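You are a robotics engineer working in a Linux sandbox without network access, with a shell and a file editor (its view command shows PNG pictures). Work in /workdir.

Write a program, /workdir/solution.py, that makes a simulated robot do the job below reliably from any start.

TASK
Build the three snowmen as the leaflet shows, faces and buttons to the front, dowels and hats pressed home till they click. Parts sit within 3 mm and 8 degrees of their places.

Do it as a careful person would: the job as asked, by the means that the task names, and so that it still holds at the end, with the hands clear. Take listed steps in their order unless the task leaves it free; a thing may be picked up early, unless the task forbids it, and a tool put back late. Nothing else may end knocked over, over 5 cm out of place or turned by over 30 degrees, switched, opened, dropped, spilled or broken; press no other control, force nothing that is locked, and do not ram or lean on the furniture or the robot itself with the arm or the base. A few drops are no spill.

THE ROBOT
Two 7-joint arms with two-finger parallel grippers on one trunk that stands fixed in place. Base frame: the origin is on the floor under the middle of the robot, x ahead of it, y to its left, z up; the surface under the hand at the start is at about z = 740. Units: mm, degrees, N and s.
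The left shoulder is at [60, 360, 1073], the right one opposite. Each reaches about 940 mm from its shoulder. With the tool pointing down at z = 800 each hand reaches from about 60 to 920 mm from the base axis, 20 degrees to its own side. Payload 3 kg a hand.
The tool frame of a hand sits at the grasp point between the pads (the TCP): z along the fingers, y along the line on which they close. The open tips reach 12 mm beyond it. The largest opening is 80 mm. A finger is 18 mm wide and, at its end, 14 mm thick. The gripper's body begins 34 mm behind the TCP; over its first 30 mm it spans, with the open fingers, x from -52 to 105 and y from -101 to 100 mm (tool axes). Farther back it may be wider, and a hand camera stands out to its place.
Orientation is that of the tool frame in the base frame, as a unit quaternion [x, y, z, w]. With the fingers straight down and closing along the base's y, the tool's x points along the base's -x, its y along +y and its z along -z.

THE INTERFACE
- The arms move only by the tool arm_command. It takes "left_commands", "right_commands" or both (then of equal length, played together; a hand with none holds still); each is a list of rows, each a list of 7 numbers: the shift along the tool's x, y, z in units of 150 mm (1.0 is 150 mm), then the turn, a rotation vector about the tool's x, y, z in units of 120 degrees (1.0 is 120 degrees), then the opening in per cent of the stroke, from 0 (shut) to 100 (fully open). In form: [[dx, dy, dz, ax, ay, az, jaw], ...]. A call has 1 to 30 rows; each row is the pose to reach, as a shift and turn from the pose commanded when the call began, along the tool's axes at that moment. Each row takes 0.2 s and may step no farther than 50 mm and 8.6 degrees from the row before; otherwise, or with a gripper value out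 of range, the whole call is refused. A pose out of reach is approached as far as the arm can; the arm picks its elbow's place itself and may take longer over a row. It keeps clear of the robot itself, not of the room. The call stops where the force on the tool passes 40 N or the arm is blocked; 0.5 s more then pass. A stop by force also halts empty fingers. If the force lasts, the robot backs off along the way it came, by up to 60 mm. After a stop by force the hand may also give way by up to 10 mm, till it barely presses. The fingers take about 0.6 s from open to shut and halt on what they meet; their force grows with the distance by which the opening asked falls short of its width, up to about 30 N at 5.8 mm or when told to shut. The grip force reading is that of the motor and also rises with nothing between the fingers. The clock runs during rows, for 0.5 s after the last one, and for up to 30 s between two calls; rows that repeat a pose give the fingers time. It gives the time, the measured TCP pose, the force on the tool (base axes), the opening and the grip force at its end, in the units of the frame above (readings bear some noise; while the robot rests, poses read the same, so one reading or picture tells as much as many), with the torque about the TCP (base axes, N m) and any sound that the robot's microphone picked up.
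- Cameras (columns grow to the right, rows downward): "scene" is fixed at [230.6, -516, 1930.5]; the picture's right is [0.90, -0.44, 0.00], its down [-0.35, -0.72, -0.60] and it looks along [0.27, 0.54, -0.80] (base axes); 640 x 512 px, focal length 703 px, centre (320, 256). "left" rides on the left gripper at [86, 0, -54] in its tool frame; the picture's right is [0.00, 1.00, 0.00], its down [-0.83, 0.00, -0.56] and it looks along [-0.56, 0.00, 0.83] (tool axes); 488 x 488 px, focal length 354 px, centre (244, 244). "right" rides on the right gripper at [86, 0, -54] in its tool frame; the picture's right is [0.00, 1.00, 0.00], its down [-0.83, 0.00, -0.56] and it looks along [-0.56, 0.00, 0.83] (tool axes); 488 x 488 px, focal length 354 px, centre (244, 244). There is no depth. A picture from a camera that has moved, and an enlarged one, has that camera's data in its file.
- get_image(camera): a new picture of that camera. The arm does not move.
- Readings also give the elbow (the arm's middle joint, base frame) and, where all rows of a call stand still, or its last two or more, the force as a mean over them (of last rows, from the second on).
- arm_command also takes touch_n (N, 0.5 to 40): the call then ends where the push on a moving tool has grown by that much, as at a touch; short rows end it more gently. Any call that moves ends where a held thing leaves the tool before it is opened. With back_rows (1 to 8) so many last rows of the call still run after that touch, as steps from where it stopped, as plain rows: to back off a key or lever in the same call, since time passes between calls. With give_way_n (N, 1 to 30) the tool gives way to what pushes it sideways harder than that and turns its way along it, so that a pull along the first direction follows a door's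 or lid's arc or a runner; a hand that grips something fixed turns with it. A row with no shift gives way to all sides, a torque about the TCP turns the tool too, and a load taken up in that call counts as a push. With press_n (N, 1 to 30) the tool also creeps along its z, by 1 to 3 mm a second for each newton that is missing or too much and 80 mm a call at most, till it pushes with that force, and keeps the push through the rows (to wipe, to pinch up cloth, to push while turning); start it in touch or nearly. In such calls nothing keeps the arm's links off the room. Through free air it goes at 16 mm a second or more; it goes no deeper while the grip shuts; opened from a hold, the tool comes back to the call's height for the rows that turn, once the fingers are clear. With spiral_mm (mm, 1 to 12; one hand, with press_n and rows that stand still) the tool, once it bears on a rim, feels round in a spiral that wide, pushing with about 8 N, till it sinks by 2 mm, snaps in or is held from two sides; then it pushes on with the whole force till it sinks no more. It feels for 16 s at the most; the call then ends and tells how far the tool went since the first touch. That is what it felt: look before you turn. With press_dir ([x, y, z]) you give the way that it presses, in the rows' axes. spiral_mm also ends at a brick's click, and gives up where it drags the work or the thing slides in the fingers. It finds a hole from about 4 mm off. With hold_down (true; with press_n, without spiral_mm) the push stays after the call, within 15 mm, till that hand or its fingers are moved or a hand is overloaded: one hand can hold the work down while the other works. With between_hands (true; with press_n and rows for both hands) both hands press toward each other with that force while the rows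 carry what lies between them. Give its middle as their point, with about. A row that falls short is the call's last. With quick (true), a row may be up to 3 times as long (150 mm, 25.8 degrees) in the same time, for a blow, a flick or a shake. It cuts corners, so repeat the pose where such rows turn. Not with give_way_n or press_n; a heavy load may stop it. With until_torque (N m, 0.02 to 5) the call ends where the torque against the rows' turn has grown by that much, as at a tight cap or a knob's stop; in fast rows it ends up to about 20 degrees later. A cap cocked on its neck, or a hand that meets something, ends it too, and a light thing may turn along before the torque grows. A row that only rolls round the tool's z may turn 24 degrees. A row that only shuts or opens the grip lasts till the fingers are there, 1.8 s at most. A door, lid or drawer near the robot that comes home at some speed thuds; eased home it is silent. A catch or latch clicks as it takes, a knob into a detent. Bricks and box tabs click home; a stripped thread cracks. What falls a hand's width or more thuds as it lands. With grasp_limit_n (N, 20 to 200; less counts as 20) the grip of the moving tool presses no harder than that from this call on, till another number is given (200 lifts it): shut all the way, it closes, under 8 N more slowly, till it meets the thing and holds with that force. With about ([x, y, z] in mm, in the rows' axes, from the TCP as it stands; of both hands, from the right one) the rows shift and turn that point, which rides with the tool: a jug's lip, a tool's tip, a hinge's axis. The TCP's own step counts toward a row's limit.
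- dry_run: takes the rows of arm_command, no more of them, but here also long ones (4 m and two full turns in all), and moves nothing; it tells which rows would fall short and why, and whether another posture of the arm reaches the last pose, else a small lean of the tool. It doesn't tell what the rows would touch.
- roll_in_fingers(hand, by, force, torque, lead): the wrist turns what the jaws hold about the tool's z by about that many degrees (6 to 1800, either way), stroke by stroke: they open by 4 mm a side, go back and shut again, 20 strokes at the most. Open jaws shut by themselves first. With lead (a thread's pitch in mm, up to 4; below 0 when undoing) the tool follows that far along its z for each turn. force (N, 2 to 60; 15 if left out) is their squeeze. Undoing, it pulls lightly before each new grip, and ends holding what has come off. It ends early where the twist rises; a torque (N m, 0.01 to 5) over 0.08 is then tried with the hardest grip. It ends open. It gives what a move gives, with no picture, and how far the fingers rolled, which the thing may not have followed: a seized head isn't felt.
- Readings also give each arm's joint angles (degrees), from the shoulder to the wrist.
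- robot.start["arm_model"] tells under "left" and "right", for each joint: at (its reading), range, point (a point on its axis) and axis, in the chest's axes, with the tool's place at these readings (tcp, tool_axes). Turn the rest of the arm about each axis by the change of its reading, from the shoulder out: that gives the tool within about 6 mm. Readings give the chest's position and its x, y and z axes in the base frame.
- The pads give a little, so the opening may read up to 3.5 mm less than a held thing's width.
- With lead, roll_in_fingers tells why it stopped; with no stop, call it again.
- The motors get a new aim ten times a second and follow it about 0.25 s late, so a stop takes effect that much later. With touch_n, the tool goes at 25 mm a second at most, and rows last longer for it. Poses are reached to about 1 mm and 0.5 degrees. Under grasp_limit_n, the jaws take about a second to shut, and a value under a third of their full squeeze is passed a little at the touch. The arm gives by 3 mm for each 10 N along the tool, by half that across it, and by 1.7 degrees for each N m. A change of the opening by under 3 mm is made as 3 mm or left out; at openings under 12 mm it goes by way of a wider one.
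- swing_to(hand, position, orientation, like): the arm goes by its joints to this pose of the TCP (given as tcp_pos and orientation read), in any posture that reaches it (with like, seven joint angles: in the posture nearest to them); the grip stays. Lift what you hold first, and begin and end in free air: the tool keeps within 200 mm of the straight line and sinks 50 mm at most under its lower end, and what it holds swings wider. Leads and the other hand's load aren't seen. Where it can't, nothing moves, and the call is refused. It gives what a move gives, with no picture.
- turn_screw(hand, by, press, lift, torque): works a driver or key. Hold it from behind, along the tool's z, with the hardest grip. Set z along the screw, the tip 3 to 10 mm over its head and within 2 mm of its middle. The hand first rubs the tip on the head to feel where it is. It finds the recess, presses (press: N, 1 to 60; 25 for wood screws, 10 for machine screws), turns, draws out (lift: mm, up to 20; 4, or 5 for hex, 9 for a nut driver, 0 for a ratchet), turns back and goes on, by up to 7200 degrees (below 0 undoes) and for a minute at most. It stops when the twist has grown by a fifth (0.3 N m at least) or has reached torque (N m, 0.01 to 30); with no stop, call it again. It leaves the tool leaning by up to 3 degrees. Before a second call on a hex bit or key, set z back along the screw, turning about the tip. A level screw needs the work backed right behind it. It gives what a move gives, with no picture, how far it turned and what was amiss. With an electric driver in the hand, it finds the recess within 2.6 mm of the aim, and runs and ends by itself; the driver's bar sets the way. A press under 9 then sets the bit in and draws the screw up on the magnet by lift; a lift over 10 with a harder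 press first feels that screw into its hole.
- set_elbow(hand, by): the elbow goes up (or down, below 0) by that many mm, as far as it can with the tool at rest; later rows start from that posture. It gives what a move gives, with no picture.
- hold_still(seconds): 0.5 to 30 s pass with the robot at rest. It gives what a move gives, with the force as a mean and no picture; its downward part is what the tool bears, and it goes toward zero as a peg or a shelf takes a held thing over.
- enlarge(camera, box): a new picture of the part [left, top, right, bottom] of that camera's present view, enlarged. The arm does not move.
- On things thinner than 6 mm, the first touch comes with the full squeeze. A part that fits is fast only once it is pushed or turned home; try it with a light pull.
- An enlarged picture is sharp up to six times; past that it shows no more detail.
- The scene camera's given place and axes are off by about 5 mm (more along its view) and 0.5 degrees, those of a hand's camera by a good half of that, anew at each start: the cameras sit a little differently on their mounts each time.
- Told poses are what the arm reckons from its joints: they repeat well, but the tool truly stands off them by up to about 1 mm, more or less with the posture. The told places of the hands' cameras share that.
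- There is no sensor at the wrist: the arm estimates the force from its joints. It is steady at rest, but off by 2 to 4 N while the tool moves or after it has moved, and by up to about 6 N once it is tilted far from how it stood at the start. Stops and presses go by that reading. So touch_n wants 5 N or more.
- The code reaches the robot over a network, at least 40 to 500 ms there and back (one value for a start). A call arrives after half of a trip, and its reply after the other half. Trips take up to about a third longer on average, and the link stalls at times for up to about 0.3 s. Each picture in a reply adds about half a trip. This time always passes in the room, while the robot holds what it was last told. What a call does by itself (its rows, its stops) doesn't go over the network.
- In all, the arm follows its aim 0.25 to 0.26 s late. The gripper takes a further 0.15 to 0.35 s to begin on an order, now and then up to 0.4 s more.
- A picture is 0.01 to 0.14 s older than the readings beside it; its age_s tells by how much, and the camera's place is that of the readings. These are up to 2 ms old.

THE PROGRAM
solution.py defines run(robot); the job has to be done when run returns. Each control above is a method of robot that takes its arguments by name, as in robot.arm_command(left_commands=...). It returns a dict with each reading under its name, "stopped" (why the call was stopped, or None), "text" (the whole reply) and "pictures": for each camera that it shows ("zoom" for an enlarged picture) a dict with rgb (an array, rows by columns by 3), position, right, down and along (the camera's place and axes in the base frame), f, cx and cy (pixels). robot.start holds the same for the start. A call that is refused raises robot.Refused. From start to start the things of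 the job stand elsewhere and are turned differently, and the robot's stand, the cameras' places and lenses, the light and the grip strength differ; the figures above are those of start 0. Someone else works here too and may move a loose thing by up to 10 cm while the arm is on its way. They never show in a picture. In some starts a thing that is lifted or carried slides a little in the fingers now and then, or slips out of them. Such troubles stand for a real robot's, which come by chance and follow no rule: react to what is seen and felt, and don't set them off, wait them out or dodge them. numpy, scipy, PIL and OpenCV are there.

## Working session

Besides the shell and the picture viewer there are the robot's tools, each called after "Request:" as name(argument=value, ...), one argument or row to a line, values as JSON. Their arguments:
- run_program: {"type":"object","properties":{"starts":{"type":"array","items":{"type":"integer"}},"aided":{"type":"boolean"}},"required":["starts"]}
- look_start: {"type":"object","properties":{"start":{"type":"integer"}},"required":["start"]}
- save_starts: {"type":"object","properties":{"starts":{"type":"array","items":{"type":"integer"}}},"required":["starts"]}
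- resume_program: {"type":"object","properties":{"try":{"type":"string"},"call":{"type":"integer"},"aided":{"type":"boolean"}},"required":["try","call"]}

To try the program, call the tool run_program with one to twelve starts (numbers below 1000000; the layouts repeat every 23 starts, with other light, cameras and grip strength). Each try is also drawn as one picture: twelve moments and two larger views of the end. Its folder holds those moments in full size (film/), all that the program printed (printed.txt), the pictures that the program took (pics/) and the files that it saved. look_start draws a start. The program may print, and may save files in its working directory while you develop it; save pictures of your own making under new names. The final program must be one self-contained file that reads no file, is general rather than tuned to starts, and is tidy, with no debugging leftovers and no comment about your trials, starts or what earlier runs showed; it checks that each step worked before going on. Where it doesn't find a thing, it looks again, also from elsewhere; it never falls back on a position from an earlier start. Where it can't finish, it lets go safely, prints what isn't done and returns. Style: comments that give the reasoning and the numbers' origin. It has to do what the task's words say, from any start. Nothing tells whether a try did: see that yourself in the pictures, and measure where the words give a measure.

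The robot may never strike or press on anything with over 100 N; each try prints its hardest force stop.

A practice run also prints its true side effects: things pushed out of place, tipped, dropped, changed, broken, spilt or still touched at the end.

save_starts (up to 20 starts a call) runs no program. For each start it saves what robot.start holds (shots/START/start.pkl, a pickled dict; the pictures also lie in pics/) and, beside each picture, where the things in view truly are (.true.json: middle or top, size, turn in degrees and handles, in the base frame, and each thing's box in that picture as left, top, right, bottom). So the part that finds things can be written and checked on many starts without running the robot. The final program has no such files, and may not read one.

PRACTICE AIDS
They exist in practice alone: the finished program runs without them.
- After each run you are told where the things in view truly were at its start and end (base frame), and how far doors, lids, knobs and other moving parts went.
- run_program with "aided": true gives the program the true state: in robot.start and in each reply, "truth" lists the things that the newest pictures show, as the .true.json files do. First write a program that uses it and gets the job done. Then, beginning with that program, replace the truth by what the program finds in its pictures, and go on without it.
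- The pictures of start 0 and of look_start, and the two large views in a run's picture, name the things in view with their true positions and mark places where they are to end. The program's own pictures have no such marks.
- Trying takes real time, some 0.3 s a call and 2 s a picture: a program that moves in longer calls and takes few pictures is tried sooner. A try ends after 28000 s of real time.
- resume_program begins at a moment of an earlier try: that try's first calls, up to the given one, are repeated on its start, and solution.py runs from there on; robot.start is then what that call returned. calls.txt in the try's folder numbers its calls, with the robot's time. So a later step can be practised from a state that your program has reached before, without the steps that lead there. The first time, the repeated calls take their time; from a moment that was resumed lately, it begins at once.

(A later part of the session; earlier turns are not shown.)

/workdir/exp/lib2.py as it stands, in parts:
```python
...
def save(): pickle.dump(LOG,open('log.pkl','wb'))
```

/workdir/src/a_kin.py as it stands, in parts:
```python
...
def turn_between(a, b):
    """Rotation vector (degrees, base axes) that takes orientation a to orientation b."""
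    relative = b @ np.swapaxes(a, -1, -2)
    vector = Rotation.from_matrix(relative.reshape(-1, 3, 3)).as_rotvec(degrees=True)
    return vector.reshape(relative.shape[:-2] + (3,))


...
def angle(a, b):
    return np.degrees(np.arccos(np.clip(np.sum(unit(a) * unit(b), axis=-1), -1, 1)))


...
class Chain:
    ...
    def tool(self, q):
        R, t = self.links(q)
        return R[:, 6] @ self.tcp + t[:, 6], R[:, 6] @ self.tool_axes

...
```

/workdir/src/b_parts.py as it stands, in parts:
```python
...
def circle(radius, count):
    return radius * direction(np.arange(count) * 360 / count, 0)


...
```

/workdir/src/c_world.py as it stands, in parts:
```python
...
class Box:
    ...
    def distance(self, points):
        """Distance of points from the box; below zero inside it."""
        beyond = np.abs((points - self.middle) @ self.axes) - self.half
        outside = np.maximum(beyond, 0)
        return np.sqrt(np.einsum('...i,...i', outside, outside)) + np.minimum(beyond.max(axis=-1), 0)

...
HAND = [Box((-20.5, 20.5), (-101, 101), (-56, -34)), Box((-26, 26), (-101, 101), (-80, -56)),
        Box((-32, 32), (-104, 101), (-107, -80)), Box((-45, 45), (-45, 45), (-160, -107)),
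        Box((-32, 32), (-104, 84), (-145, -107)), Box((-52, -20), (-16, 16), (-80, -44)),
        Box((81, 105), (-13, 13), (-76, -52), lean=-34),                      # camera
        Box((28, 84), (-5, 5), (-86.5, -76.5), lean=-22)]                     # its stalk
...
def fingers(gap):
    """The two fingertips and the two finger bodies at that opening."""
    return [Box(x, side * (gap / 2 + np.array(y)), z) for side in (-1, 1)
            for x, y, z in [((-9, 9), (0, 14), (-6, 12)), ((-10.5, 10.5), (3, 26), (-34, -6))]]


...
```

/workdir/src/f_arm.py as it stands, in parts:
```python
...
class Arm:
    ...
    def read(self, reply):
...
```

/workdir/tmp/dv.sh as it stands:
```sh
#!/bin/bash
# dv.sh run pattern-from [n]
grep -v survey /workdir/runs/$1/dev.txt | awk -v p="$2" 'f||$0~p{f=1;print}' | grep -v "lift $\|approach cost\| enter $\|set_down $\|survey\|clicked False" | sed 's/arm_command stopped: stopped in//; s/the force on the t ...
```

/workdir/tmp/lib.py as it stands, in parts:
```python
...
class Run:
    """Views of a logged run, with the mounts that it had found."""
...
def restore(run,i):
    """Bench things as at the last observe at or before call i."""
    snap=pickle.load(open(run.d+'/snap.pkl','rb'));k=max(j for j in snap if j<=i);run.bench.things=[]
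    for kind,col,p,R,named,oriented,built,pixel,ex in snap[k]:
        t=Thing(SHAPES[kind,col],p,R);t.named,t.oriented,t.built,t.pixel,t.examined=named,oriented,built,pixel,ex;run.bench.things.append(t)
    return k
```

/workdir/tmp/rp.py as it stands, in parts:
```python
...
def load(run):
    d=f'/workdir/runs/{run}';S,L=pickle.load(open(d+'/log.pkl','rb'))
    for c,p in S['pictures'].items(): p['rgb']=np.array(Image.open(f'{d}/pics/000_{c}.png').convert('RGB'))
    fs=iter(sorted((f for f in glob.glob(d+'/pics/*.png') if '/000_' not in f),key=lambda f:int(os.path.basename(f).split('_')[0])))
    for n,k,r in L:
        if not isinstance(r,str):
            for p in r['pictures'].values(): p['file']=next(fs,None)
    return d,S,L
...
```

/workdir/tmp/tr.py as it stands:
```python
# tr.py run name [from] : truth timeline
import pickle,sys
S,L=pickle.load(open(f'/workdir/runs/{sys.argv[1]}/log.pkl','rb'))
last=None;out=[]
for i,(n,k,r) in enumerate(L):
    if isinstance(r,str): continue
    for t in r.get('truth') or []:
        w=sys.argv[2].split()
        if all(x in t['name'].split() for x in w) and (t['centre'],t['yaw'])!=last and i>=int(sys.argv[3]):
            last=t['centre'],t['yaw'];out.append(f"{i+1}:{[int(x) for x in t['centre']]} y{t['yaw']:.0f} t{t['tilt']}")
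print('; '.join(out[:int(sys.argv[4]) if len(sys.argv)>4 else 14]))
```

View /workdir/tmp/g.png

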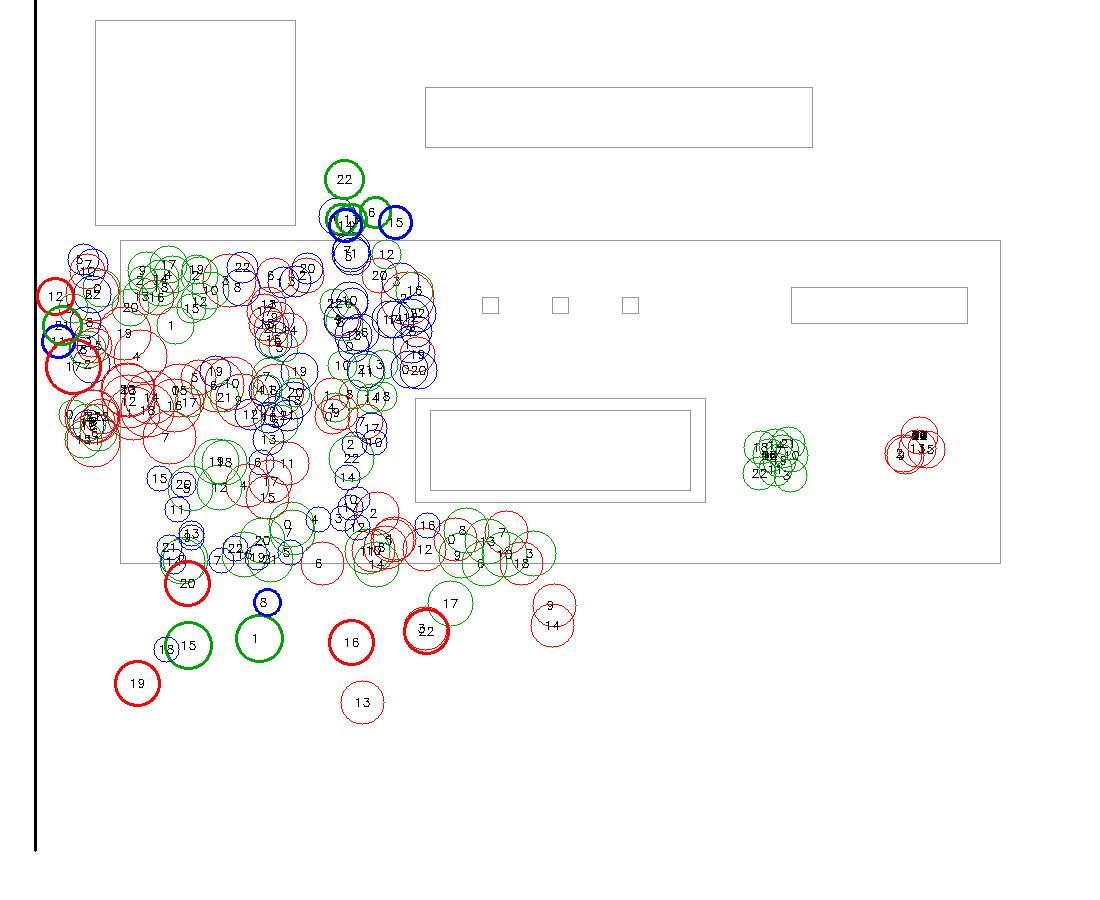

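```bash
cd /workdir; cat > tmp/t32.py <<'E'
exec(open('/workdir/tmp/lib.py').read())
rows=[]
for k in (0,1,4,7,11,15,21,22):
    r=Run(f'014_start{k}');prev=r.S;pi=0
    for i,(n,kk,rr) in enumerate(r.L,1):
        if isinstance(rr,str): continue
        if n=='swing_to' and not rr.get('stopped'):
            h=kk['hand'];q0=np.array(prev[h+'_joint angles']);q1=np.array(rr[h+'_joint angles'])
            rows.append((k,i,rr['t']-lastt,*np.abs(q1-q0),np.abs(q1-kk['like']).max(),i-pi))
        if 't' in rr: lastt=rr['t']
        if 'left_tcp_pos' in rr: prev=rr;pi=i
rows=np.array(rows);np.save('tmp/sw.npy',rows)
print(len(rows));print(r.L[114][2]['text'][:900])
sel=rows[rows[:,-1]==1]
dq=sel[:,3:10].max(1)
im=np.full((700,1000,3),255,np.uint8)
for s,d in zip(sel,dq): cv2.circle(im,(int(d*4),700-int(s[2]*50)),2,[(255,0,0),(0,160,0),(0,0,255),(0,0,0),(255,0,255),(0,200,200),(200,150,0)][int(s[3:10].argmax())],-1)
Image.fromarray(im).save('tmp/g.png')
print('like miss',np.percentile(rows[:,10],[50,90,99,100]))
E
sed -i 's/^rows=\[\]/rows=[];lastt=0/' tmp/t32.py; python3 tmp/t32.py; tmp/dv.sh 014_start7 "red belly" 200 | grep -n "red belly" | head; python3 tmp/tr.py 014_start7 "red belly" 150 12
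```

```text
1453
3.09 times; it has an f, cx and cy of its own
like miss [ 0.93  2.97  7.27 20.64]
1:[173-176] t366 examine red belly [568.3 279.7 769.1] tilt 0.0 yaw 114.5 | T [568.0, 279.0, 769.0] 0 115.0
2:[176-183] t384 grasp red belly left on_its_seat cost 13 [40, 39, 0] hold [-0.5 0. 6.1] w 42.8/45.0
5:[190-192] t406 release red belly [649.8 310. 839.1] tilt 0.3 yaw -90.1 | T [649.0, 310.0, 839.0] 0 -90.0
6:[192-194] t409 inspect red belly [649.3 310.2 839. ] tilt 0.0 yaw -90.0 | T [649.0, 310.0, 839.0] 0 -90.0 high 0.0 None
7:[173-194] t409 build red belly True
151:[568, 279, 769] y115 t0; 184:[568, 279, 824] y115 t0; 185:[569, 251, 928] y114 t0; 186:[701, 324, 944] y-90 t0; 188:[650, 309, 943] y-90 t0; 189:[650, 310, 917] y-90 t0; 190:[649, 310, 839] y-90 t0; 249:[649, 312, 839] y-98 t0; 276:[649, 311, 839] y-98 t0
```

View /workdir/tmp/g.png

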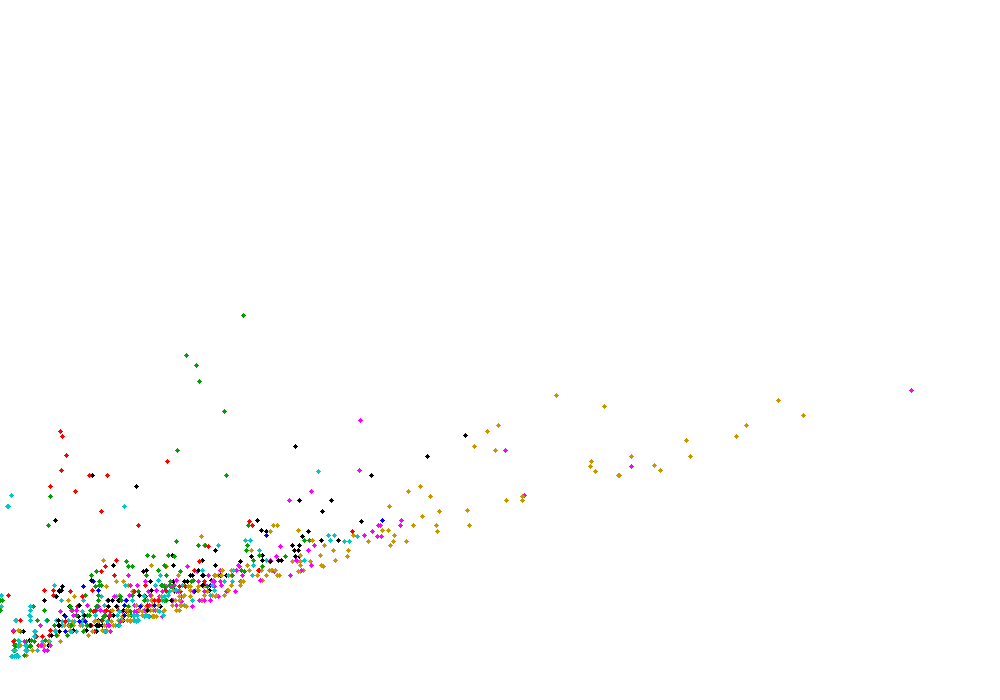

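```bash
cd /workdir; cat > tmp/t33.py <<'E'
exec(open('/workdir/tmp/lib.py').read())
r=Run('014_start7');b=r.bench;prev=r.S
for i,(n,kk,rr) in enumerate(r.L,1):
    if isinstance(rr,str): continue
    if n=='swing_to' and 238<i<250:
        h=kk['hand'];a=r.arms[h];restore(r,i)
        for x in r.arms.values(): x.read(prev)
        q0=np.array(prev[h+'_joint angles']);q1=np.array(rr[h+'_joint angles'])
        bel=[t for t in b.things if t.shape.name=='red belly'][0];keep=b.things
        out=[]
        for qe in (np.array(kk['like']),q1):
            q=np.linspace(q0,qe,60);p,R=a.chain.tool(q)
            boxes=HAND+fingers(a.width);loc=np.einsum('ni,nij->nj',bel.p-p,R);d=np.array([bx.distance(loc) for bx in boxes])-22.5
            out.append((d.min().round(1),np.unravel_index(d.argmin(),d.shape)))
        print(i,h,(q1-q0).round(),np.abs(q1-kk['like']).max().round(1),out,rr['t'],[ (t['centre'],t['yaw']) for t in rr.get('truth') or [] if 'red' in t['name'] and 'belly' in t['name']])
    elif 238<i<250: print(i,n,[ (t['centre'],t['yaw']) for t in rr.get('truth') or [] if 'red' in t['name'] and 'belly' in t['name']])
    if 'left_tcp_pos' in rr: prev=rr
E
python3 tmp/t33.py
```

```text
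239 left [-11.  -4.   0.  -3. -47.  22.  42.] 0.3 [(np.float64(263.6), (np.int64(6), np.int64(19))), (np.float64(263.9), (np.int64(6), np.int64(18)))] 511.9 [([649.0, 310.0, 839.0], -90.0)]
240 enlarge [([649.0, 310.0, 839.0], -90.0)]
241 left [  -8.   -1.    8.    3.   85.   -8. -204.] 0.8 [(np.float64(276.8), (np.int64(6), np.int64(0))), (np.float64(276.8), (np.int64(6), np.int64(0)))] 518.7 [([649.0, 310.0, 839.0], -90.0)]
242 enlarge [([649.0, 310.0, 839.0], -90.0)]
243 left [ 27.   6. -32.  -4.   7.  22. 163.] 2.1 [(np.float64(310.1), (np.int64(0), np.int64(18))), (np.float64(310.4), (np.int64(0), np.int64(18)))] 526.2 [([649.0, 310.0, 839.0], -90.0)]
244 get_image [([649.0, 310.0, 839.0], -90.0)]
245 arm_command [([649.0, 310.0, 839.0], -90.0)]
246 arm_command [([649.0, 310.0, 839.0], -90.0)]
247 arm_command [([649.0, 310.0, 839.0], -90.0)]
248 arm_command [([649.0, 310.0, 839.0], -90.0)]
249 left [ 112.   12.  -39.  -22. -126.    1. -114.] 3.5 [(np.float64(33.8), (np.int64(10), np.int64(42))), (np.float64(35.3), (np.int64(10), np.int64(42)))] 539.6 [([649.0, 312.0, 839.0], -98.0)]
```

```bash
cd /workdir; cat > tmp/t34.py <<'E'
exec(open('/workdir/tmp/lib.py').read())
import os
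for d in sorted(glob.glob('runs/0*')):
    if not os.path.exists(d+'/log.pkl'): continue
    try: _,S,L=load(os.path.basename(d))
    except Exception as e: continue
    prev=S
    for i,(n,kk,rr) in enumerate(L,1):
        if isinstance(rr,str): continue
        if n=='swing_to' and rr.get('stopped'):
            h=kk['hand'];q0=np.array(prev[h+'_joint angles']);q1=np.array(rr[h+'_joint angles']);g=np.array(kk['like'])
            print(d,i,(g-q0).round(),((q1-q0)/(g-q0)).round(2),rr['stopped'][:200])
        if 'left_tcp_pos' in rr: prev=rr
E
python3 tmp/t34.py; cat tmp/rp.py | head -30
```

```text
runs/010_start0 475 [43. 15. -0. -8. 47. 28. 45.] [ 0.01  0.03 -2.25  0.05  0.03  0.05  0.03] stopped (left hand): the held thing left the tool; the commanded pose is now the measured one
runs/012_start4 64 [ 24. -48.   3.  45. -15.   0. -17.] [ 0.18  0.26  0.84  0.26  0.28 -2.02  0.26] stopped (left hand): the held thing left the tool; the commanded pose is now the measured one
runs/014_start11 286 [-21.  19.  17.  -9. -28. -11. -13.] [0.91 0.94 0.91 0.95 0.92 0.91 0.94] stopped (left hand): the force on the tool passed its limit at 40 N (the readings are from after the stop); the commanded pose is now the measured one
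runs/014_start11 301 [-23.  18.  20.  -9. -29. -11. -12.] [0.92 0.96 0.92 0.98 0.93 0.92 0.94] stopped (left hand): the force on the tool passed its limit at 40 N (the readings are from after the stop); the commanded pose is now the measured one
runs/014_start11 376 [-21.  20.  17. -10. -27. -11. -13.] [0.91 0.95 0.89 0.99 0.9  0.88 0.97] stopped (left hand): the force on the tool passed its limit at 40 N (the readings are from after the stop); the commanded pose is now the measured one
runs/014_start21 303 [ 0. 22. -7. -9. -0. -2. 28.] [1.48 0.94 0.96 0.94 0.74 0.82 0.97] stopped (left hand): the force on the tool passed its limit at 40 N (the readings are from after the stop); the commanded pose is now the measured one
runs/014_start21 530 [ 1. 12. -6. -7. -6. -9.  5.] [0.88 0.91 0.88 0.96 0.82 0.79 0.87] stopped (left hand): the force on the tool passed its limit at 40 N (the readings are from after the stop); the commanded pose is now the measured one
runs/014_start22 287 [  2.  10.  -0. -31. -59. -44. -76.] [ 0.   -0.01  0.82 -0.   -0.   -0.   -0.  ] stopped (right hand): the held thing left the tool; the commanded pose is now the measured one
runs/014_start4 101 [ 12. -37.  17.  66. -16. -31. -41.] [ 0. -0.  0.  0. -0.  0. -0.] stopped (left hand): the held thing left the tool; the commanded pose is now the measured one
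runs/014_start4 419 [  33.   -4.    1.  -33.  -14.    9. -129.] [ 0.76 -0.57 -2.5   0.83  1.36  1.79  0.54] stopped (right hand): the held thing left the tool; the commanded pose is now the measured one
# replay: python3 tmp/rp.py RUN  (uses the run's own solution.py up to call N, then hands over the job object)
import pickle,sys,glob,time,os,json
import numpy as np
from PIL import Image
class Stop(BaseException): pass
def load(run):
    d=f'/workdir/runs/{run}';S,L=pickle.load(open(d+'/log.pkl','rb'))
    for c,p in S['pictures'].items(): p['rgb']=np.array(Image.open(f'{d}/pics/000_{c}.png').convert('RGB'))
    fs=iter(sorted((f for f in glob.glob(d+'/pics/*.png') if '/000_' not in f),key=lambda f:int(os.path.basename(f).split('_')[0])))
    for n,k,r in L:
        if not isinstance(r,str):
            for p in r['pictures'].values(): p['file']=next(fs,None)
    return d,S,L
def pic(d,L,i):
    (c,p),=L[i-1][2]['pictures'].items()
    return dict(p,rgb=np.array(Image.open(p['file']).convert('RGB')))
class Replay:
    class Refused(Exception): pass
    def __init__(s,run,upto): s.d,s.start,s.L=load(run);s.i=0;s.upto=upto
    def __getattr__(s,n):
        def f(**k):
            if s.i>=min(s.upto,len(s.L)): raise Stop()
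            m,kk,r=s.L[s.i];s.i+=1
            if m!=n: print('DIVERGED at',s.i,m,n);raise Stop()
            if isinstance(r,str): raise s.Refused(r)
            if r['pictures']: r=dict(r,pictures={c:pic(s.d,s.L,s.i) for c in r['pictures']})
            return r
        return f
```

```bash
cd /workdir; cat > tmp/t35.py <<'E'
exec(open('/workdir/tmp/lib.py').read())
for run,calls in (('014_start4',[419]),('012_start4',[64]),('014_start11',[286,301]),('014_start21',[303,530])):
    r=Run(run);prev=r.S
    for i,(n,kk,rr) in enumerate(r.L,1):
        if isinstance(rr,str): continue
        if i in calls:
            h=kk['hand'];a=r.arms[h];q0=np.array(prev[h+'_joint angles']);q1=np.array(rr[h+'_joint angles']);g=np.array(kk['like'])
            print(run,i,'q0',q0,'\n q1',q1,'\n g ',g,'t',prev['t'],rr['t'])
            (p0,p1,pg),(R0,R1,Rg)=a.chain.tool(np.array([q0,q1,g]))
            s=np.clip((p1-p0)@(pg-p0)/np.sum((pg-p0)**2),0,1);w=turn_between(R0,Rg);w1=turn_between(R0,R1)
            print(' cart: len',np.linalg.norm(pg-p0).round(),'share',s.round(2),'off',(p1-p0-s*(pg-p0)),'rot',w,w1,w1@w/(w@w))
            q=np.linspace(q0,g,200);p,R=a.chain.tool(q);j=np.linalg.norm(p-p1,axis=1).argmin()
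            print(' joint: share',j/199,'off',p1-p[j],'rot off',turn_between(R[j],R1))
            print(' ',rr['text'][:400].replace('\n',' | '))
        if 'left_tcp_pos' in rr: prev=rr
E
python3 tmp/t35.py
```

```text
014_start4 419 q0 [ 10.   36.7   0.8 101.6   5.2  52.9  19.5] 
 q1 [ 34.8  38.9  -2.   74.  -14.1  69.  -49.5] 
 g  [  42.65   32.87    1.92   68.4    -8.96   61.92 -109.27] t 769.2 771.9
 cart: len 503.0 share 0.57 off [47.39 10.97 -9.45] rot [ -7.29 -17.88 169.13] [ -6.83  -4.55 100.99] 0.593944526291412
 joint: share 0.5879396984924623 off [-1.61  0.17 -1.88] rot off [-13.81  -1.35  -0.75]
  t: 771.9 | left_tcp_pos: [398.6, 481.3, 1050.2] | left_orientation: [0.001, 1.0, 0.0, 0.003] | left_force: [0.1, 1.3, -0.4] | left_moment: [-0.16, 0.12, 0.24] | left_grip_width: 79.9 | left_finger_force: 0.1 | left_joint angles: [-18.1, -32.5, -1.3, 153.5, -0.8, 58.8, -19.0] | left_elbow: [-36.1, 330.8, 1383.9] | right_tcp_pos: [693.7, 7.2, 990.9] | right_orientation: [-0.689, 0.713, -0.122, -0.034] | right_force: [-1.
012_start4 64 q0 [ -0.8  46.8 -17.6  87.1  16.9  48.9 -84.4] 
 q1 [  3.6  34.4 -14.9  99.   12.8  48.2 -88.8] 
 g  [  23.61   -0.84  -14.4   132.14    2.04   49.25 -101.15] t 108.5 110.8
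 cart: len 363.0 share 0.25 off [23.54 -7.96 13.63] rot [ -2.01  -0.08 -49.01] [ -1.17  -0.49 -11.39] 0.23308695276748093
 joint: share 0.25125628140703515 off [-0.84 -0.13 -1.23] rot off [-0.7  -0.45 -0.16]
  t: 110.8 | left_tcp_pos: [719.0, 467.3, 886.8] | left_orientation: [0.583, 0.812, -0.006, 0.008] | left_force: [-2.1, -1.1, 0.9] | left_moment: [0.14, -0.1, 0.15] | left_grip_width: 0.0 | left_finger_force: 24.1 | left_joint angles: [3.6, 34.4, -14.9, 99.0, 12.8, 48.2, -88.8] | left_elbow: [304.9, 366.1, 1289.0] | right_tcp_pos: [477.1, -300.9, 1050.5] | right_orientation: [0.0, 1.0, 0.0, 0.0] | right_force: [-2.1, 0.7
014_start11 286 q0 [ 17.1  35.7 -28.3  86.8 -10.1  76.8 -41.8] 
 q1 [ -2.3  53.8 -12.5  77.9 -36.1  67.1 -54. ] 
 g  [ -4.12  54.87 -10.93  77.45 -38.28  66.15 -54.79] t 503.7 505.3
 cart: len 204.0 share 0.93 off [1.46 0.44 0.52] rot [  7.81  15.49 -25.14] [  7.94  14.8  -23.37] 0.9418302496681985
 joint: share 0.9346733668341709 off [-0.16 -0.98 -0.11] rot off [0.18 0.2  0.11]
  t: 505.3 | left_tcp_pos: [711.7, 612.1, 826.0] | left_orientation: [0.482, 0.789, 0.206, -0.321] | left_force: [-3.1, -3.8, 0.0] | left_moment: [-0.02, -0.16, -0.07] | left_grip_width: 79.8 | left_finger_force: 0.0 | left_joint angles: [-2.3, 53.8, -12.5, 77.9, -36.1, 67.1, -54.0] | left_elbow: [360.9, 390.0, 1195.0] | right_tcp_pos: [480.4, -300.4, 1049.7] | right_orientation: [0.0, 1.0, -0.002, 0.0] | right_force: [-
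014_start11 301 q0 [ 19.2  36.2 -30.6  86.9  -8.9  76.9 -42.5] 
 q1 [ -2.3  54.  -12.5  77.9 -36.3  66.9 -54. ] 
 g  [ -4.08  54.7  -10.95  77.72 -38.3   66.07 -54.72] t 533.5 535.1
 cart: len 206.0 share 0.94 off [ 1.96 -0.36 -0.06] rot [  7.61  15.29 -24.92] [  7.84  14.69 -23.39] 0.9500402370120778
 joint: share 0.9447236180904522 off [ 0.65 -1.51 -0.65] rot off [0.22 0.08 0.13]
  t: 535.1 | left_tcp_pos: [711.6, 612.1, 823.7] | left_orientation: [0.483, 0.788, 0.207, -0.321] | left_force: [-2.4, -3.2, 1.2] | left_moment: [-0.19, -0.05, 0.04] | left_grip_width: 79.8 | left_finger_force: 0.1 | left_joint angles: [-2.3, 54.0, -12.5, 77.9, -36.3, 66.9, -54.0] | left_elbow: [362.0, 389.7, 1193.9] | right_tcp_pos: [480.7, -300.4, 1049.6] | right_orientation: [0.0, 1.0, -0.002, 0.0] | right_force: [1.
014_start21 303 q0 [ 11.   28.6 -27.3 106.1   9.5  29.   29.8] 
 q1 [ 11.7  49.7 -33.9  98.    9.2  27.1  57. ] 
 g  [ 11.47  50.93 -34.15  97.51   9.1   26.68  57.97] t 504.2 505.8
 cart: len 164.0 share 0.94 off [ 0.67 -1.36 -0.81] rot [ 5.73  2.53 27.46] [ 5.14  2.59 26.6 ] 0.9662216167102663
 joint: share 0.9396984924623115 off [-0.34 -1.28 -0.77] rot off [-0.06 -0.01  0.66]
  t: 505.8 | left_tcp_pos: [726.1, 616.0, 825.0] | left_orientation: [-0.59, 0.781, 0.121, 0.163] | left_force: [0.7, -2.8, -1.1] | left_moment: [0.24, -0.11, 0.12] | left_grip_width: 80.0 | left_finger_force: 0.2 | left_joint angles: [11.7, 49.7, -33.9, 98.0, 9.2, 27.1, 57.0] | left_elbow: [349.0, 347.0, 1225.0] | right_tcp_pos: [480.0, -299.7, 1050.1] | right_orientation: [0.003, 1.0, -0.001, -0.001] | right_force: [-0
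014_start21 530 q0 [ -1.4  34.4 -15.2 103.8  -6.2  36.   66.1] 
 q1 [ -0.4  45.6 -20.9  97.4 -10.8  28.7  70.5] 
 g  [ -0.27  46.71 -21.67  97.15 -11.8   26.77  71.16] t 806.1 810.1
 cart: len 88.0 share 0.9 off [-0.12 -0.52 -0.61] rot [ 9.72 -2.47  0.22] [ 8.45 -1.63  0.72] 0.8582837713422007
 joint: share 0.8994974874371859 off [-0.43 -0.81 -0.7 ] rot off [-0.3   0.56  0.39]
  t: 810.1 | left_tcp_pos: [722.6, 616.1, 819.9] | left_orientation: [-0.6, 0.776, 0.123, 0.153] | left_force: [0.7, -2.2, -1.4] | left_moment: [0.23, 0.11, 0.1] | left_grip_width: 80.0 | left_finger_force: 0.0 | left_joint angles: [-0.4, 45.6, -20.9, 97.4, -10.8, 28.7, 70.5] | left_elbow: [338.8, 391.8, 1239.0] | right_tcp_pos: [480.3, -300.1, 1050.4] | right_orientation: [-0.001, 1.0, 0.0, -0.001] | right_force: [0.4, 
```

```bash
cd /workdir; cat > tmp/t36.py <<'E'
exec(open('/workdir/tmp/lib.py').read())
r=Run('014_start4');a=r.arms['right']
for i in range(414,424):
    n,kk,rr=r.L[i-1]
    print(i,n,{k:np.round(v,1).tolist() for k,v in kk.items() if k in('position','like','orientation')},rr.get('t'),rr.get('right_tcp_pos'),rr.get('right_orientation'),rr.get('right_joint angles'),rr.get('right_moment'),rr.get('right_force'),rr.get('stopped'))
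q0=np.array([10.,36.7,0.8,101.6,5.2,52.9,19.5]);g=np.array([42.65,32.87,1.92,68.4,-8.96,61.92,-109.27]);q1=np.array([34.8,38.9,-2.,74.,-14.1,69.,-49.5])
p,R=a.chain.tool(np.linspace(q0,g,11))
for x,y in zip(p,R): print(x,y[:,2],y[:,0])
p,R=a.chain.tool(q1);print('stop',p[0],R[0][:,2],R[0][:,0])
print(r.L[418][2]['text'])
E
python3 tmp/t36.py | cut -c1-1500
```

```text
414 get_image {} None None None None None None None
415 arm_command {} 764.2 [665.1, -234.3, 825.7] [0.107, 0.989, 0.009, -0.102] [10.1, 36.5, 0.7, 101.9, 5.1, 52.6, 19.6] [0.03, 0.13, 0.08] [1.0, -0.5, 1.1] None
416 arm_command {} 767.0 [665.6, -234.9, 770.4] [0.107, 0.989, 0.009, -0.102] [10.0, 42.9, 0.8, 100.3, 5.3, 47.9, 19.2] [-0.04, -0.07, 0.01] [-0.6, -0.3, 1.9] None
417 arm_command {} 768.2 [665.6, -234.9, 770.4] [0.107, 0.989, 0.009, -0.102] [10.0, 42.9, 0.8, 100.3, 5.3, 47.9, 19.2] [-0.05, -0.04, 0.02] [-0.4, -0.4, 1.8] None
418 arm_command {} 769.2 [665.7, -234.8, 824.8] [0.107, 0.989, 0.011, -0.105] [10.0, 36.7, 0.8, 101.6, 5.2, 52.9, 19.5] [-0.03, 0.09, -0.04] [0.8, -0.1, 0.3] None
419 swing_to {'position': [633.3, 166.5, 1128.2], 'like': [42.7, 32.9, 1.9, 68.4, -9.0, 61.9, -109.3], 'orientation': [1.0, -0.2, 0.1, -0.1]} 771.9 [693.7, 7.2, 990.9] [-0.689, 0.713, -0.122, -0.034] [34.8, 38.9, -2.0, 74.0, -14.1, 69.0, -49.5] [-0.24, -0.04, 0.0] [-1.7, 3.3, 1.4] stopped (right hand): the held thing left the tool; the commanded pose is now the measured one
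420 hold_still {} 773.5 [695.8, 3.4, 988.4] [-0.685, 0.717, -0.122, -0.036] [34.6, 39.0, -2.1, 74.0, -14.2, 69.1, -49.2] [-0.04, 0.06, 0.0] [0.7, 0.7, 0.2] None
421 arm_command {} 774.9 [697.6, -0.8, 985.9] [-0.686, 0.716, -0.122, -0.035] [34.3, 39.0, -2.2, 74.4, -14.2, 68.6, -49.4] [-0.1, 0.05, 0.01] [0.3, 1.0, -0.2] None
422 arm_command {} 776.6 [697.9, -0.9, 1040.7] [-0.687, 0.717, -0.118, -0.036] [34.0, 37.2, -1.7, 69.4, -13.5, 75.3, -51.2] [-0.03, 0.12, -0.01] [0.3, 0.5, 0.4] None
423 swing_to {'position': [480.0, -300.0, 1050.0], 'like': [9.4, -19.9, -1.2, 143.1, -0.5, 56.8, 8.5], 'orientation': [0.0, 1.0, 0.0, 0.0]} 779.5 [479.5, -300.4, 1050.0] [0.002, 1.0, 0.0, 0.002] [9.7, -20.1, -1.6, 143.3, -0.7, 56.6, 8.8] [0.0, 0.26, 0.08] [1.4, 0.5, 0.9] None
[ 665.61 -233.88  825.44] [-0.2   0.04 -0.98] [-0.96  0.21  0.21]
[ 680.58 -195.39  850.49] [-0.16  0.03 -0.99] [-0.98 -0.09  0.15]
[ 691.71 -155.38  876.95] [-0.11  0.01 -0.99] [-0.92 -0.38  0.09]
[ 698.82 -114.26  904.73] [-0.05  0.01 -1.  ] [-0.77 -0.63  0.04]
[701.82 -72.48 933.76] [-0.    0.01 -1.  ] [-0.55 -0.83 -0.  ]
[700.62 -30.5  963.92] [ 0.05  0.01 -1.  ] [-0.29 -0.96 -0.02]
[695.24  11.22 995.13] [ 0.1   0.02 -0.99] [ 0.   -1.   -0.02]
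[ 685.69   52.23 1027.27] [ 0.15  0.04 -0.99] [ 0.29 -0.96  0.01]
[ 672.09   92.06 1060.25] [ 0.2   0.06 -0.98] [ 0.55 -0.84  0.06]
[ 654.57  130.28 1093.95] [ 0.25  0.09 -0.96] [ 0.75 -0.65  0.14]
[ 633.33  166.46 1128.24] [ 0.29  0.12 -0.95] [ 0.88 -0.41  0.22]
stop [694.49   6.44 989.43] [ 0.12 -0.22 -0.97] [-0.05 -0.98  0.22]
t: 771.9
left_tcp_pos: [398.6, 481.3, 1050.2]
left_orientation: [0.001, 1.0, 0.0, 0.003]
left_force: [0.1, 1.3, -0.4]
left_moment: [-0.16, 0.12, 0.24]
left_grip_width: 79.9
left_finger_force: 0.1
left_joint angles: [-18.1, -32.5, -1.3, 153.5, -0.8, 58.8, -19.0]
left_elbow: [-36.1, 330.8, 1383.9]
right_tcp_pos: [693.7, 7.2, 990.9]
right_orientation: [-0.689, 0.713, -0.122, -0.034]
right_force: [-1.7, 3.3, 1.4]
right_moment: [-0.24, -0.04, 0.0]
right_grip_width: 0.0
right_finger_force: 24.7
right_joint angles: [34.8, 38.9, -2.0, 74.0, -14.1, 69.0, -49.5]
right_elbow: [276.9, -212.9, 1267.1]
chest position: [-1.3, 1.0, 1073.0]
chest axes: [[1.0, 0.0002, 0.0012], [-0.0002, 1.0, -0.001], [-0.0012, 0.001, 1.0]]
heard: thud
stopped (right hand): the held thing left the tool; the commanded pose is now the measured one
```

```bash
cd /workdir; cat > tmp/t37.py <<'E'
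exec(open('/workdir/tmp/lib.py').read())
r=Run('014_start7');b=r.bench;restore(r,249);a=r.arms['left']
q0=np.array(r.L[247][2]['left_joint angles']);g=np.array(r.L[248][2]['left_joint angles']);w=r.L[247][2]['left_grip_width']
print(q0,g,w)
bel=[t for t in b.things if t.shape.name=='red belly'][0]
s=np.linspace(0,1,21);p,R=a.chain.tool(np.linspace(q0,g,21))
def ang(R): return np.array([np.degrees(np.arctan2(R[1,0],R[0,0])),np.degrees(np.arctan2(R[2,0],-R[2,2])),90-angle(R[2],Y)])
for x,y in zip(p,R):
    loc=(bel.p-x)@y;d=np.array([bx.distance(loc) for bx in HAND+fingers(w)])-22.5
    print(x.round(),ang(y).round(),d.min().round(),(x-bel.p).round())
print(ls:=glob.glob(r.d+'/film/*'))
E
python3 tmp/t37.py | cut -c1-900; grep -n "" runs/014_start7/dev.txt | sed -n '/\[24[0-9]-/p' | cut -c1-200
```

```text
[-13.6  15.2 -27.4 148.1 104.4  36.7  31.9] [ 98.3  27.6 -66.4 125.7 -22.   38.  -82.1] 30.6
[406. 625. 815.] [-11.  39.  -0.] 323.0 [-244.  315.  -24.]
[424. 606. 816.] [-29.  36.  -5.] 303.0 [-225.  295.  -23.]
[441. 585. 817.] [-47.  33.  -9.] 271.0 [-208.  275.  -22.]
[457. 564. 818.] [-63.  29. -13.] 245.0 [-192.  254.  -21.]
[472. 543. 820.] [-78.  25. -15.] 221.0 [-178.  233.  -19.]
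[485. 521. 822.] [-94.  20. -17.] 205.0 [-164.  211.  -17.]
[497. 499. 825.] [-108.   15.  -17.] 159.0 [-152.  189.  -14.]
[509. 477. 829.] [-123.   11.  -16.] 120.0 [-140.  167.  -10.]
[520. 454. 833.] [-138.    7.  -14.] 93.0 [-129.  144.   -6.]
[530. 431. 838.] [-153.    5.  -11.] 67.0 [-119.  120.   -1.]
[540. 407. 844.] [-167.    3.   -8.] 61.0 [-110.   96.    5.]
[549. 382. 850.] [178.   3.  -4.] 69.0 [-101.   71.   11.]
[557. 356. 858.] [163.   3.  -0.] 54.0 [-92.  46.  19.]
[564. 329. 867.] [148.   5.   3.] 52.0 [-85.  19.  28.]
[571. 300. 877.] [134.   8.   6.] 36.0 [-78. -10.  38.]
[576. 271. 888.] [119.  12.   8.] 44.0 [-73. -40.  49.]
[580. 239. 901.] [105.  17.   9.] 66.0 [-69. -71.  62.]
[582. 206. 914.] [91. 22.  9.] 100.0 [ -67. -104.   75.]
[583. 172. 929.] [76. 28.  7.] 141.0 [ -67. -139.   90.]
[580. 135. 946.] [61. 34.  4.] 175.0 [ -69. -175.  107.]
[575.  98. 963.] [45. 39. -0.] 211.0 [ -75. -213.  124.]
['/workdir/runs/014_start7/film/07_424s.png', '/workdir/runs/014_start7/film/03_120s.png', '/workdir/runs/014_start7/film/10_853s.png', '/workdir/runs/014_start7/film/02_80s.png', '/workdir/runs/014_start7/film/05_243s.png', '/workdir/runs/014_start7/film/04_172s.png', '/workdir/runs/014_start7/film/06_301s.png', '/workdir/runs/014_start7/film/00_0s.png', '/workdir/runs/014_start7/film/08_587s.png', '/workdir/runs/014_start7/film/11_976s.png', '/workdir/runs/014_start7/film/01_39s.png', '/workdir/runs/014_start7/film/09_729s.png']
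117:[242-247] t533 grasp blue belly left on_its_seat cost 14 [-11, 39, 0] hold [-0.4  0.   6.3] w 30.6/32.0
118:[247-248] t535 lift 
119:[248-250] t541 approach cost 6.4
122:[248-253] t549 enter 
```

```bash
cd /workdir; python3 - <<'E'
exec(open('/workdir/tmp/lib.py').read())
import os
for run in ('014_start7','014_start0'):
    r=Run(run);ts=[(rr['t'],n) for n,k,rr in r.L if not isinstance(rr,str) and 't' in rr]
    for f in sorted(glob.glob(r.d+'/film/*')):
        t=int(re.search(r'_(\d+)s',f)[1]);print(t,[x for x in ts if abs(x[0]-t)<2.2])
E
head -20 runs/014_start7/calls.txt; ls runs/014_start7
```

```text
0 [(1.8, 'swing_to')]
39 [(37.3, 'swing_to'), (39.5, 'swing_to')]
80 [(79.6, 'swing_to')]
120 [(120.2, 'arm_command'), (121.7, 'arm_command')]
172 [(171.6, 'swing_to'), (173.9, 'arm_command')]
243 [(242.5, 'swing_to')]
301 [(298.8, 'swing_to'), (301.0, 'swing_to')]
424 [(422.4, 'arm_command'), (424.3, 'arm_command'), (425.5, 'arm_command')]
587 [(585.1, 'swing_to'), (586.9, 'arm_command')]
729 [(727.0, 'arm_command'), (728.9, 'arm_command'), (730.9, 'swing_to')]
853 [(853.3, 'swing_to'), (854.4, 'swing_to')]
976 [(975.7, 'swing_to')]
0 [(1.8, 'arm_command')]
33 [(31.0, 'swing_to'), (33.4, 'swing_to')]
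73 [(71.7, 'arm_command'), (73.2, 'arm_command'), (75.0, 'arm_command')]
110 [(110.4, 'swing_to')]
165 [(165.1, 'arm_command'), (166.6, 'arm_command')]
238 [(237.5, 'swing_to')]
295 [(295.2, 'arm_command')]
409 [(407.0, 'arm_command'), (408.7, 'arm_command'), (409.8, 'arm_command')]
561 [(559.4, 'swing_to'), (561.0, 'swing_to'), (562.4, 'arm_command')]
691 [(689.8, 'arm_command'), (691.1, 'arm_command'), (692.7, 'arm_command')]
811 [(810.7, 'arm_command')]
914 [(913.7, 'swing_to')]
1 1.8 s swing_to
2 4.5 s swing_to
3 4.8 s enlarge
4 7.4 s swing_to
5 7.7 s enlarge
6 10.4 s swing_to
7 10.7 s enlarge
8 13.4 s swing_to
9 13.7 s enlarge
10 16.8 s swing_to
11 17.2 s get_image
12 19.6 s swing_to
13 19.9 s get_image
14 22.8 s swing_to
15 23.1 s get_image
16 28.0 s swing_to
17 31.5 s swing_to
18 31.8 s enlarge
19 34.2 s swing_to
20 34.5 s enlarge
calls.txt
dev.txt
film
film.png
log.pkl
pics
printed.txt
snap.pkl
solution.py
```

```bash
cd /workdir; cat > tmp/t38.py <<'E'
exec(open('/workdir/tmp/lib.py').read())
def dev(a,q0,q1):
    p,R=a.chain.tool(np.linspace(q0,q1,15));up=R[:,2]
    return angle(up,np.linspace(up[0],up[-1],15)).max()
def parts(a,q0,q1,lim): return 1 if dev(a,q0,q1)<lim else parts(a,q0,(q0+q1)/2,lim)+parts(a,(q0+q1)/2,q1,lim)
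def parts2(a,q0,q1,lim): return int(np.ceil(np.sqrt(dev(a,q0,q1)/lim)))
rows=[]
for k in (0,4,7,22):
    r=Run(f'014_start{k}');prev=r.S
    for i,(n,kk,rr) in enumerate(r.L,1):
        if isinstance(rr,str): continue
        if n=='swing_to' and not rr.get('stopped'):
            h=kk['hand'];a=r.arms[h];q0=np.array(prev[h+'_joint angles']);q1=np.array(rr[h+'_joint angles'])
            rows.append((dev(a,q0,q1),parts(a,q0,q1,3),parts(a,q0,q1,4),parts2(a,q0,q1,3),np.abs(q1-q0).max(),rr['t']-lastt,prev[h+'_grip_width']<70,i-pi))
        if 't' in rr: lastt=rr['t']
        if 'left_tcp_pos' in rr: prev=rr;pi=i
rows=np.array(rows);print(len(rows),np.percentile(rows[:,0],[25,50,75,90,99]),rows[:,1:4].mean(0))
s=rows[(rows[:,-1]==1)&(rows[:,4]>60)]
s=s[np.argsort(s[:,0])]
print(np.column_stack([s[:,0],s[:,4],s[:,5],s[:,5]-s[:,4]/40,s[:,6]])[-25:])
E
sed -i 's/^rows=\[\]/rows=[];lastt=pi=0/' tmp/t38.py; python3 tmp/t38.py
```

```text
695 [ 0.59  2.67  7.43 15.83 38.28] [1.81 1.65 1.67]
[[ 22.24 101.5    3.2    0.66   0.  ]
 [ 22.83  86.1    3.2    1.05   0.  ]
 [ 23.21  83.9    2.8    0.7    0.  ]
 [ 23.38  80.1    2.9    0.9    0.  ]
 [ 23.43  77.9    4.2    2.25   1.  ]
 [ 23.61 105.5    3.7    1.06   0.  ]
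 [ 24.07  88.3    3.3    1.09   0.  ]
 [ 24.49  89.8    4.6    2.36   1.  ]
 [ 25.3  148.9    4.6    0.88   1.  ]
 [ 28.08 107.7    4.1    1.41   1.  ]
 [ 29.61 109.8    3.8    1.05   0.  ]
 [ 31.67 151.     5.9    2.12   1.  ]
 [ 33.28  95.4    3.3    0.91   0.  ]
 [ 33.5   95.5    3.4    1.01   0.  ]
 [ 34.48 157.9    4.7    0.75   1.  ]
 [ 35.15  91.1    3.3    1.02   0.  ]
 [ 35.19 116.9    3.8    0.88   0.  ]
 [ 35.58 100.4    3.6    1.09   0.  ]
 [ 35.84  92.     3.2    0.9    0.  ]
 [ 36.47  94.5    3.5    1.14   0.  ]
 [ 36.53 126.4    5.     1.84   1.  ]
 [ 38.17 100.     3.5    1.     0.  ]
 [ 41.57 194.5    6.     1.14   0.  ]
 [ 49.45 273.     7.3    0.47   1.  ]
 [ 51.95 121.8    5.4    2.35   1.  ]]
```

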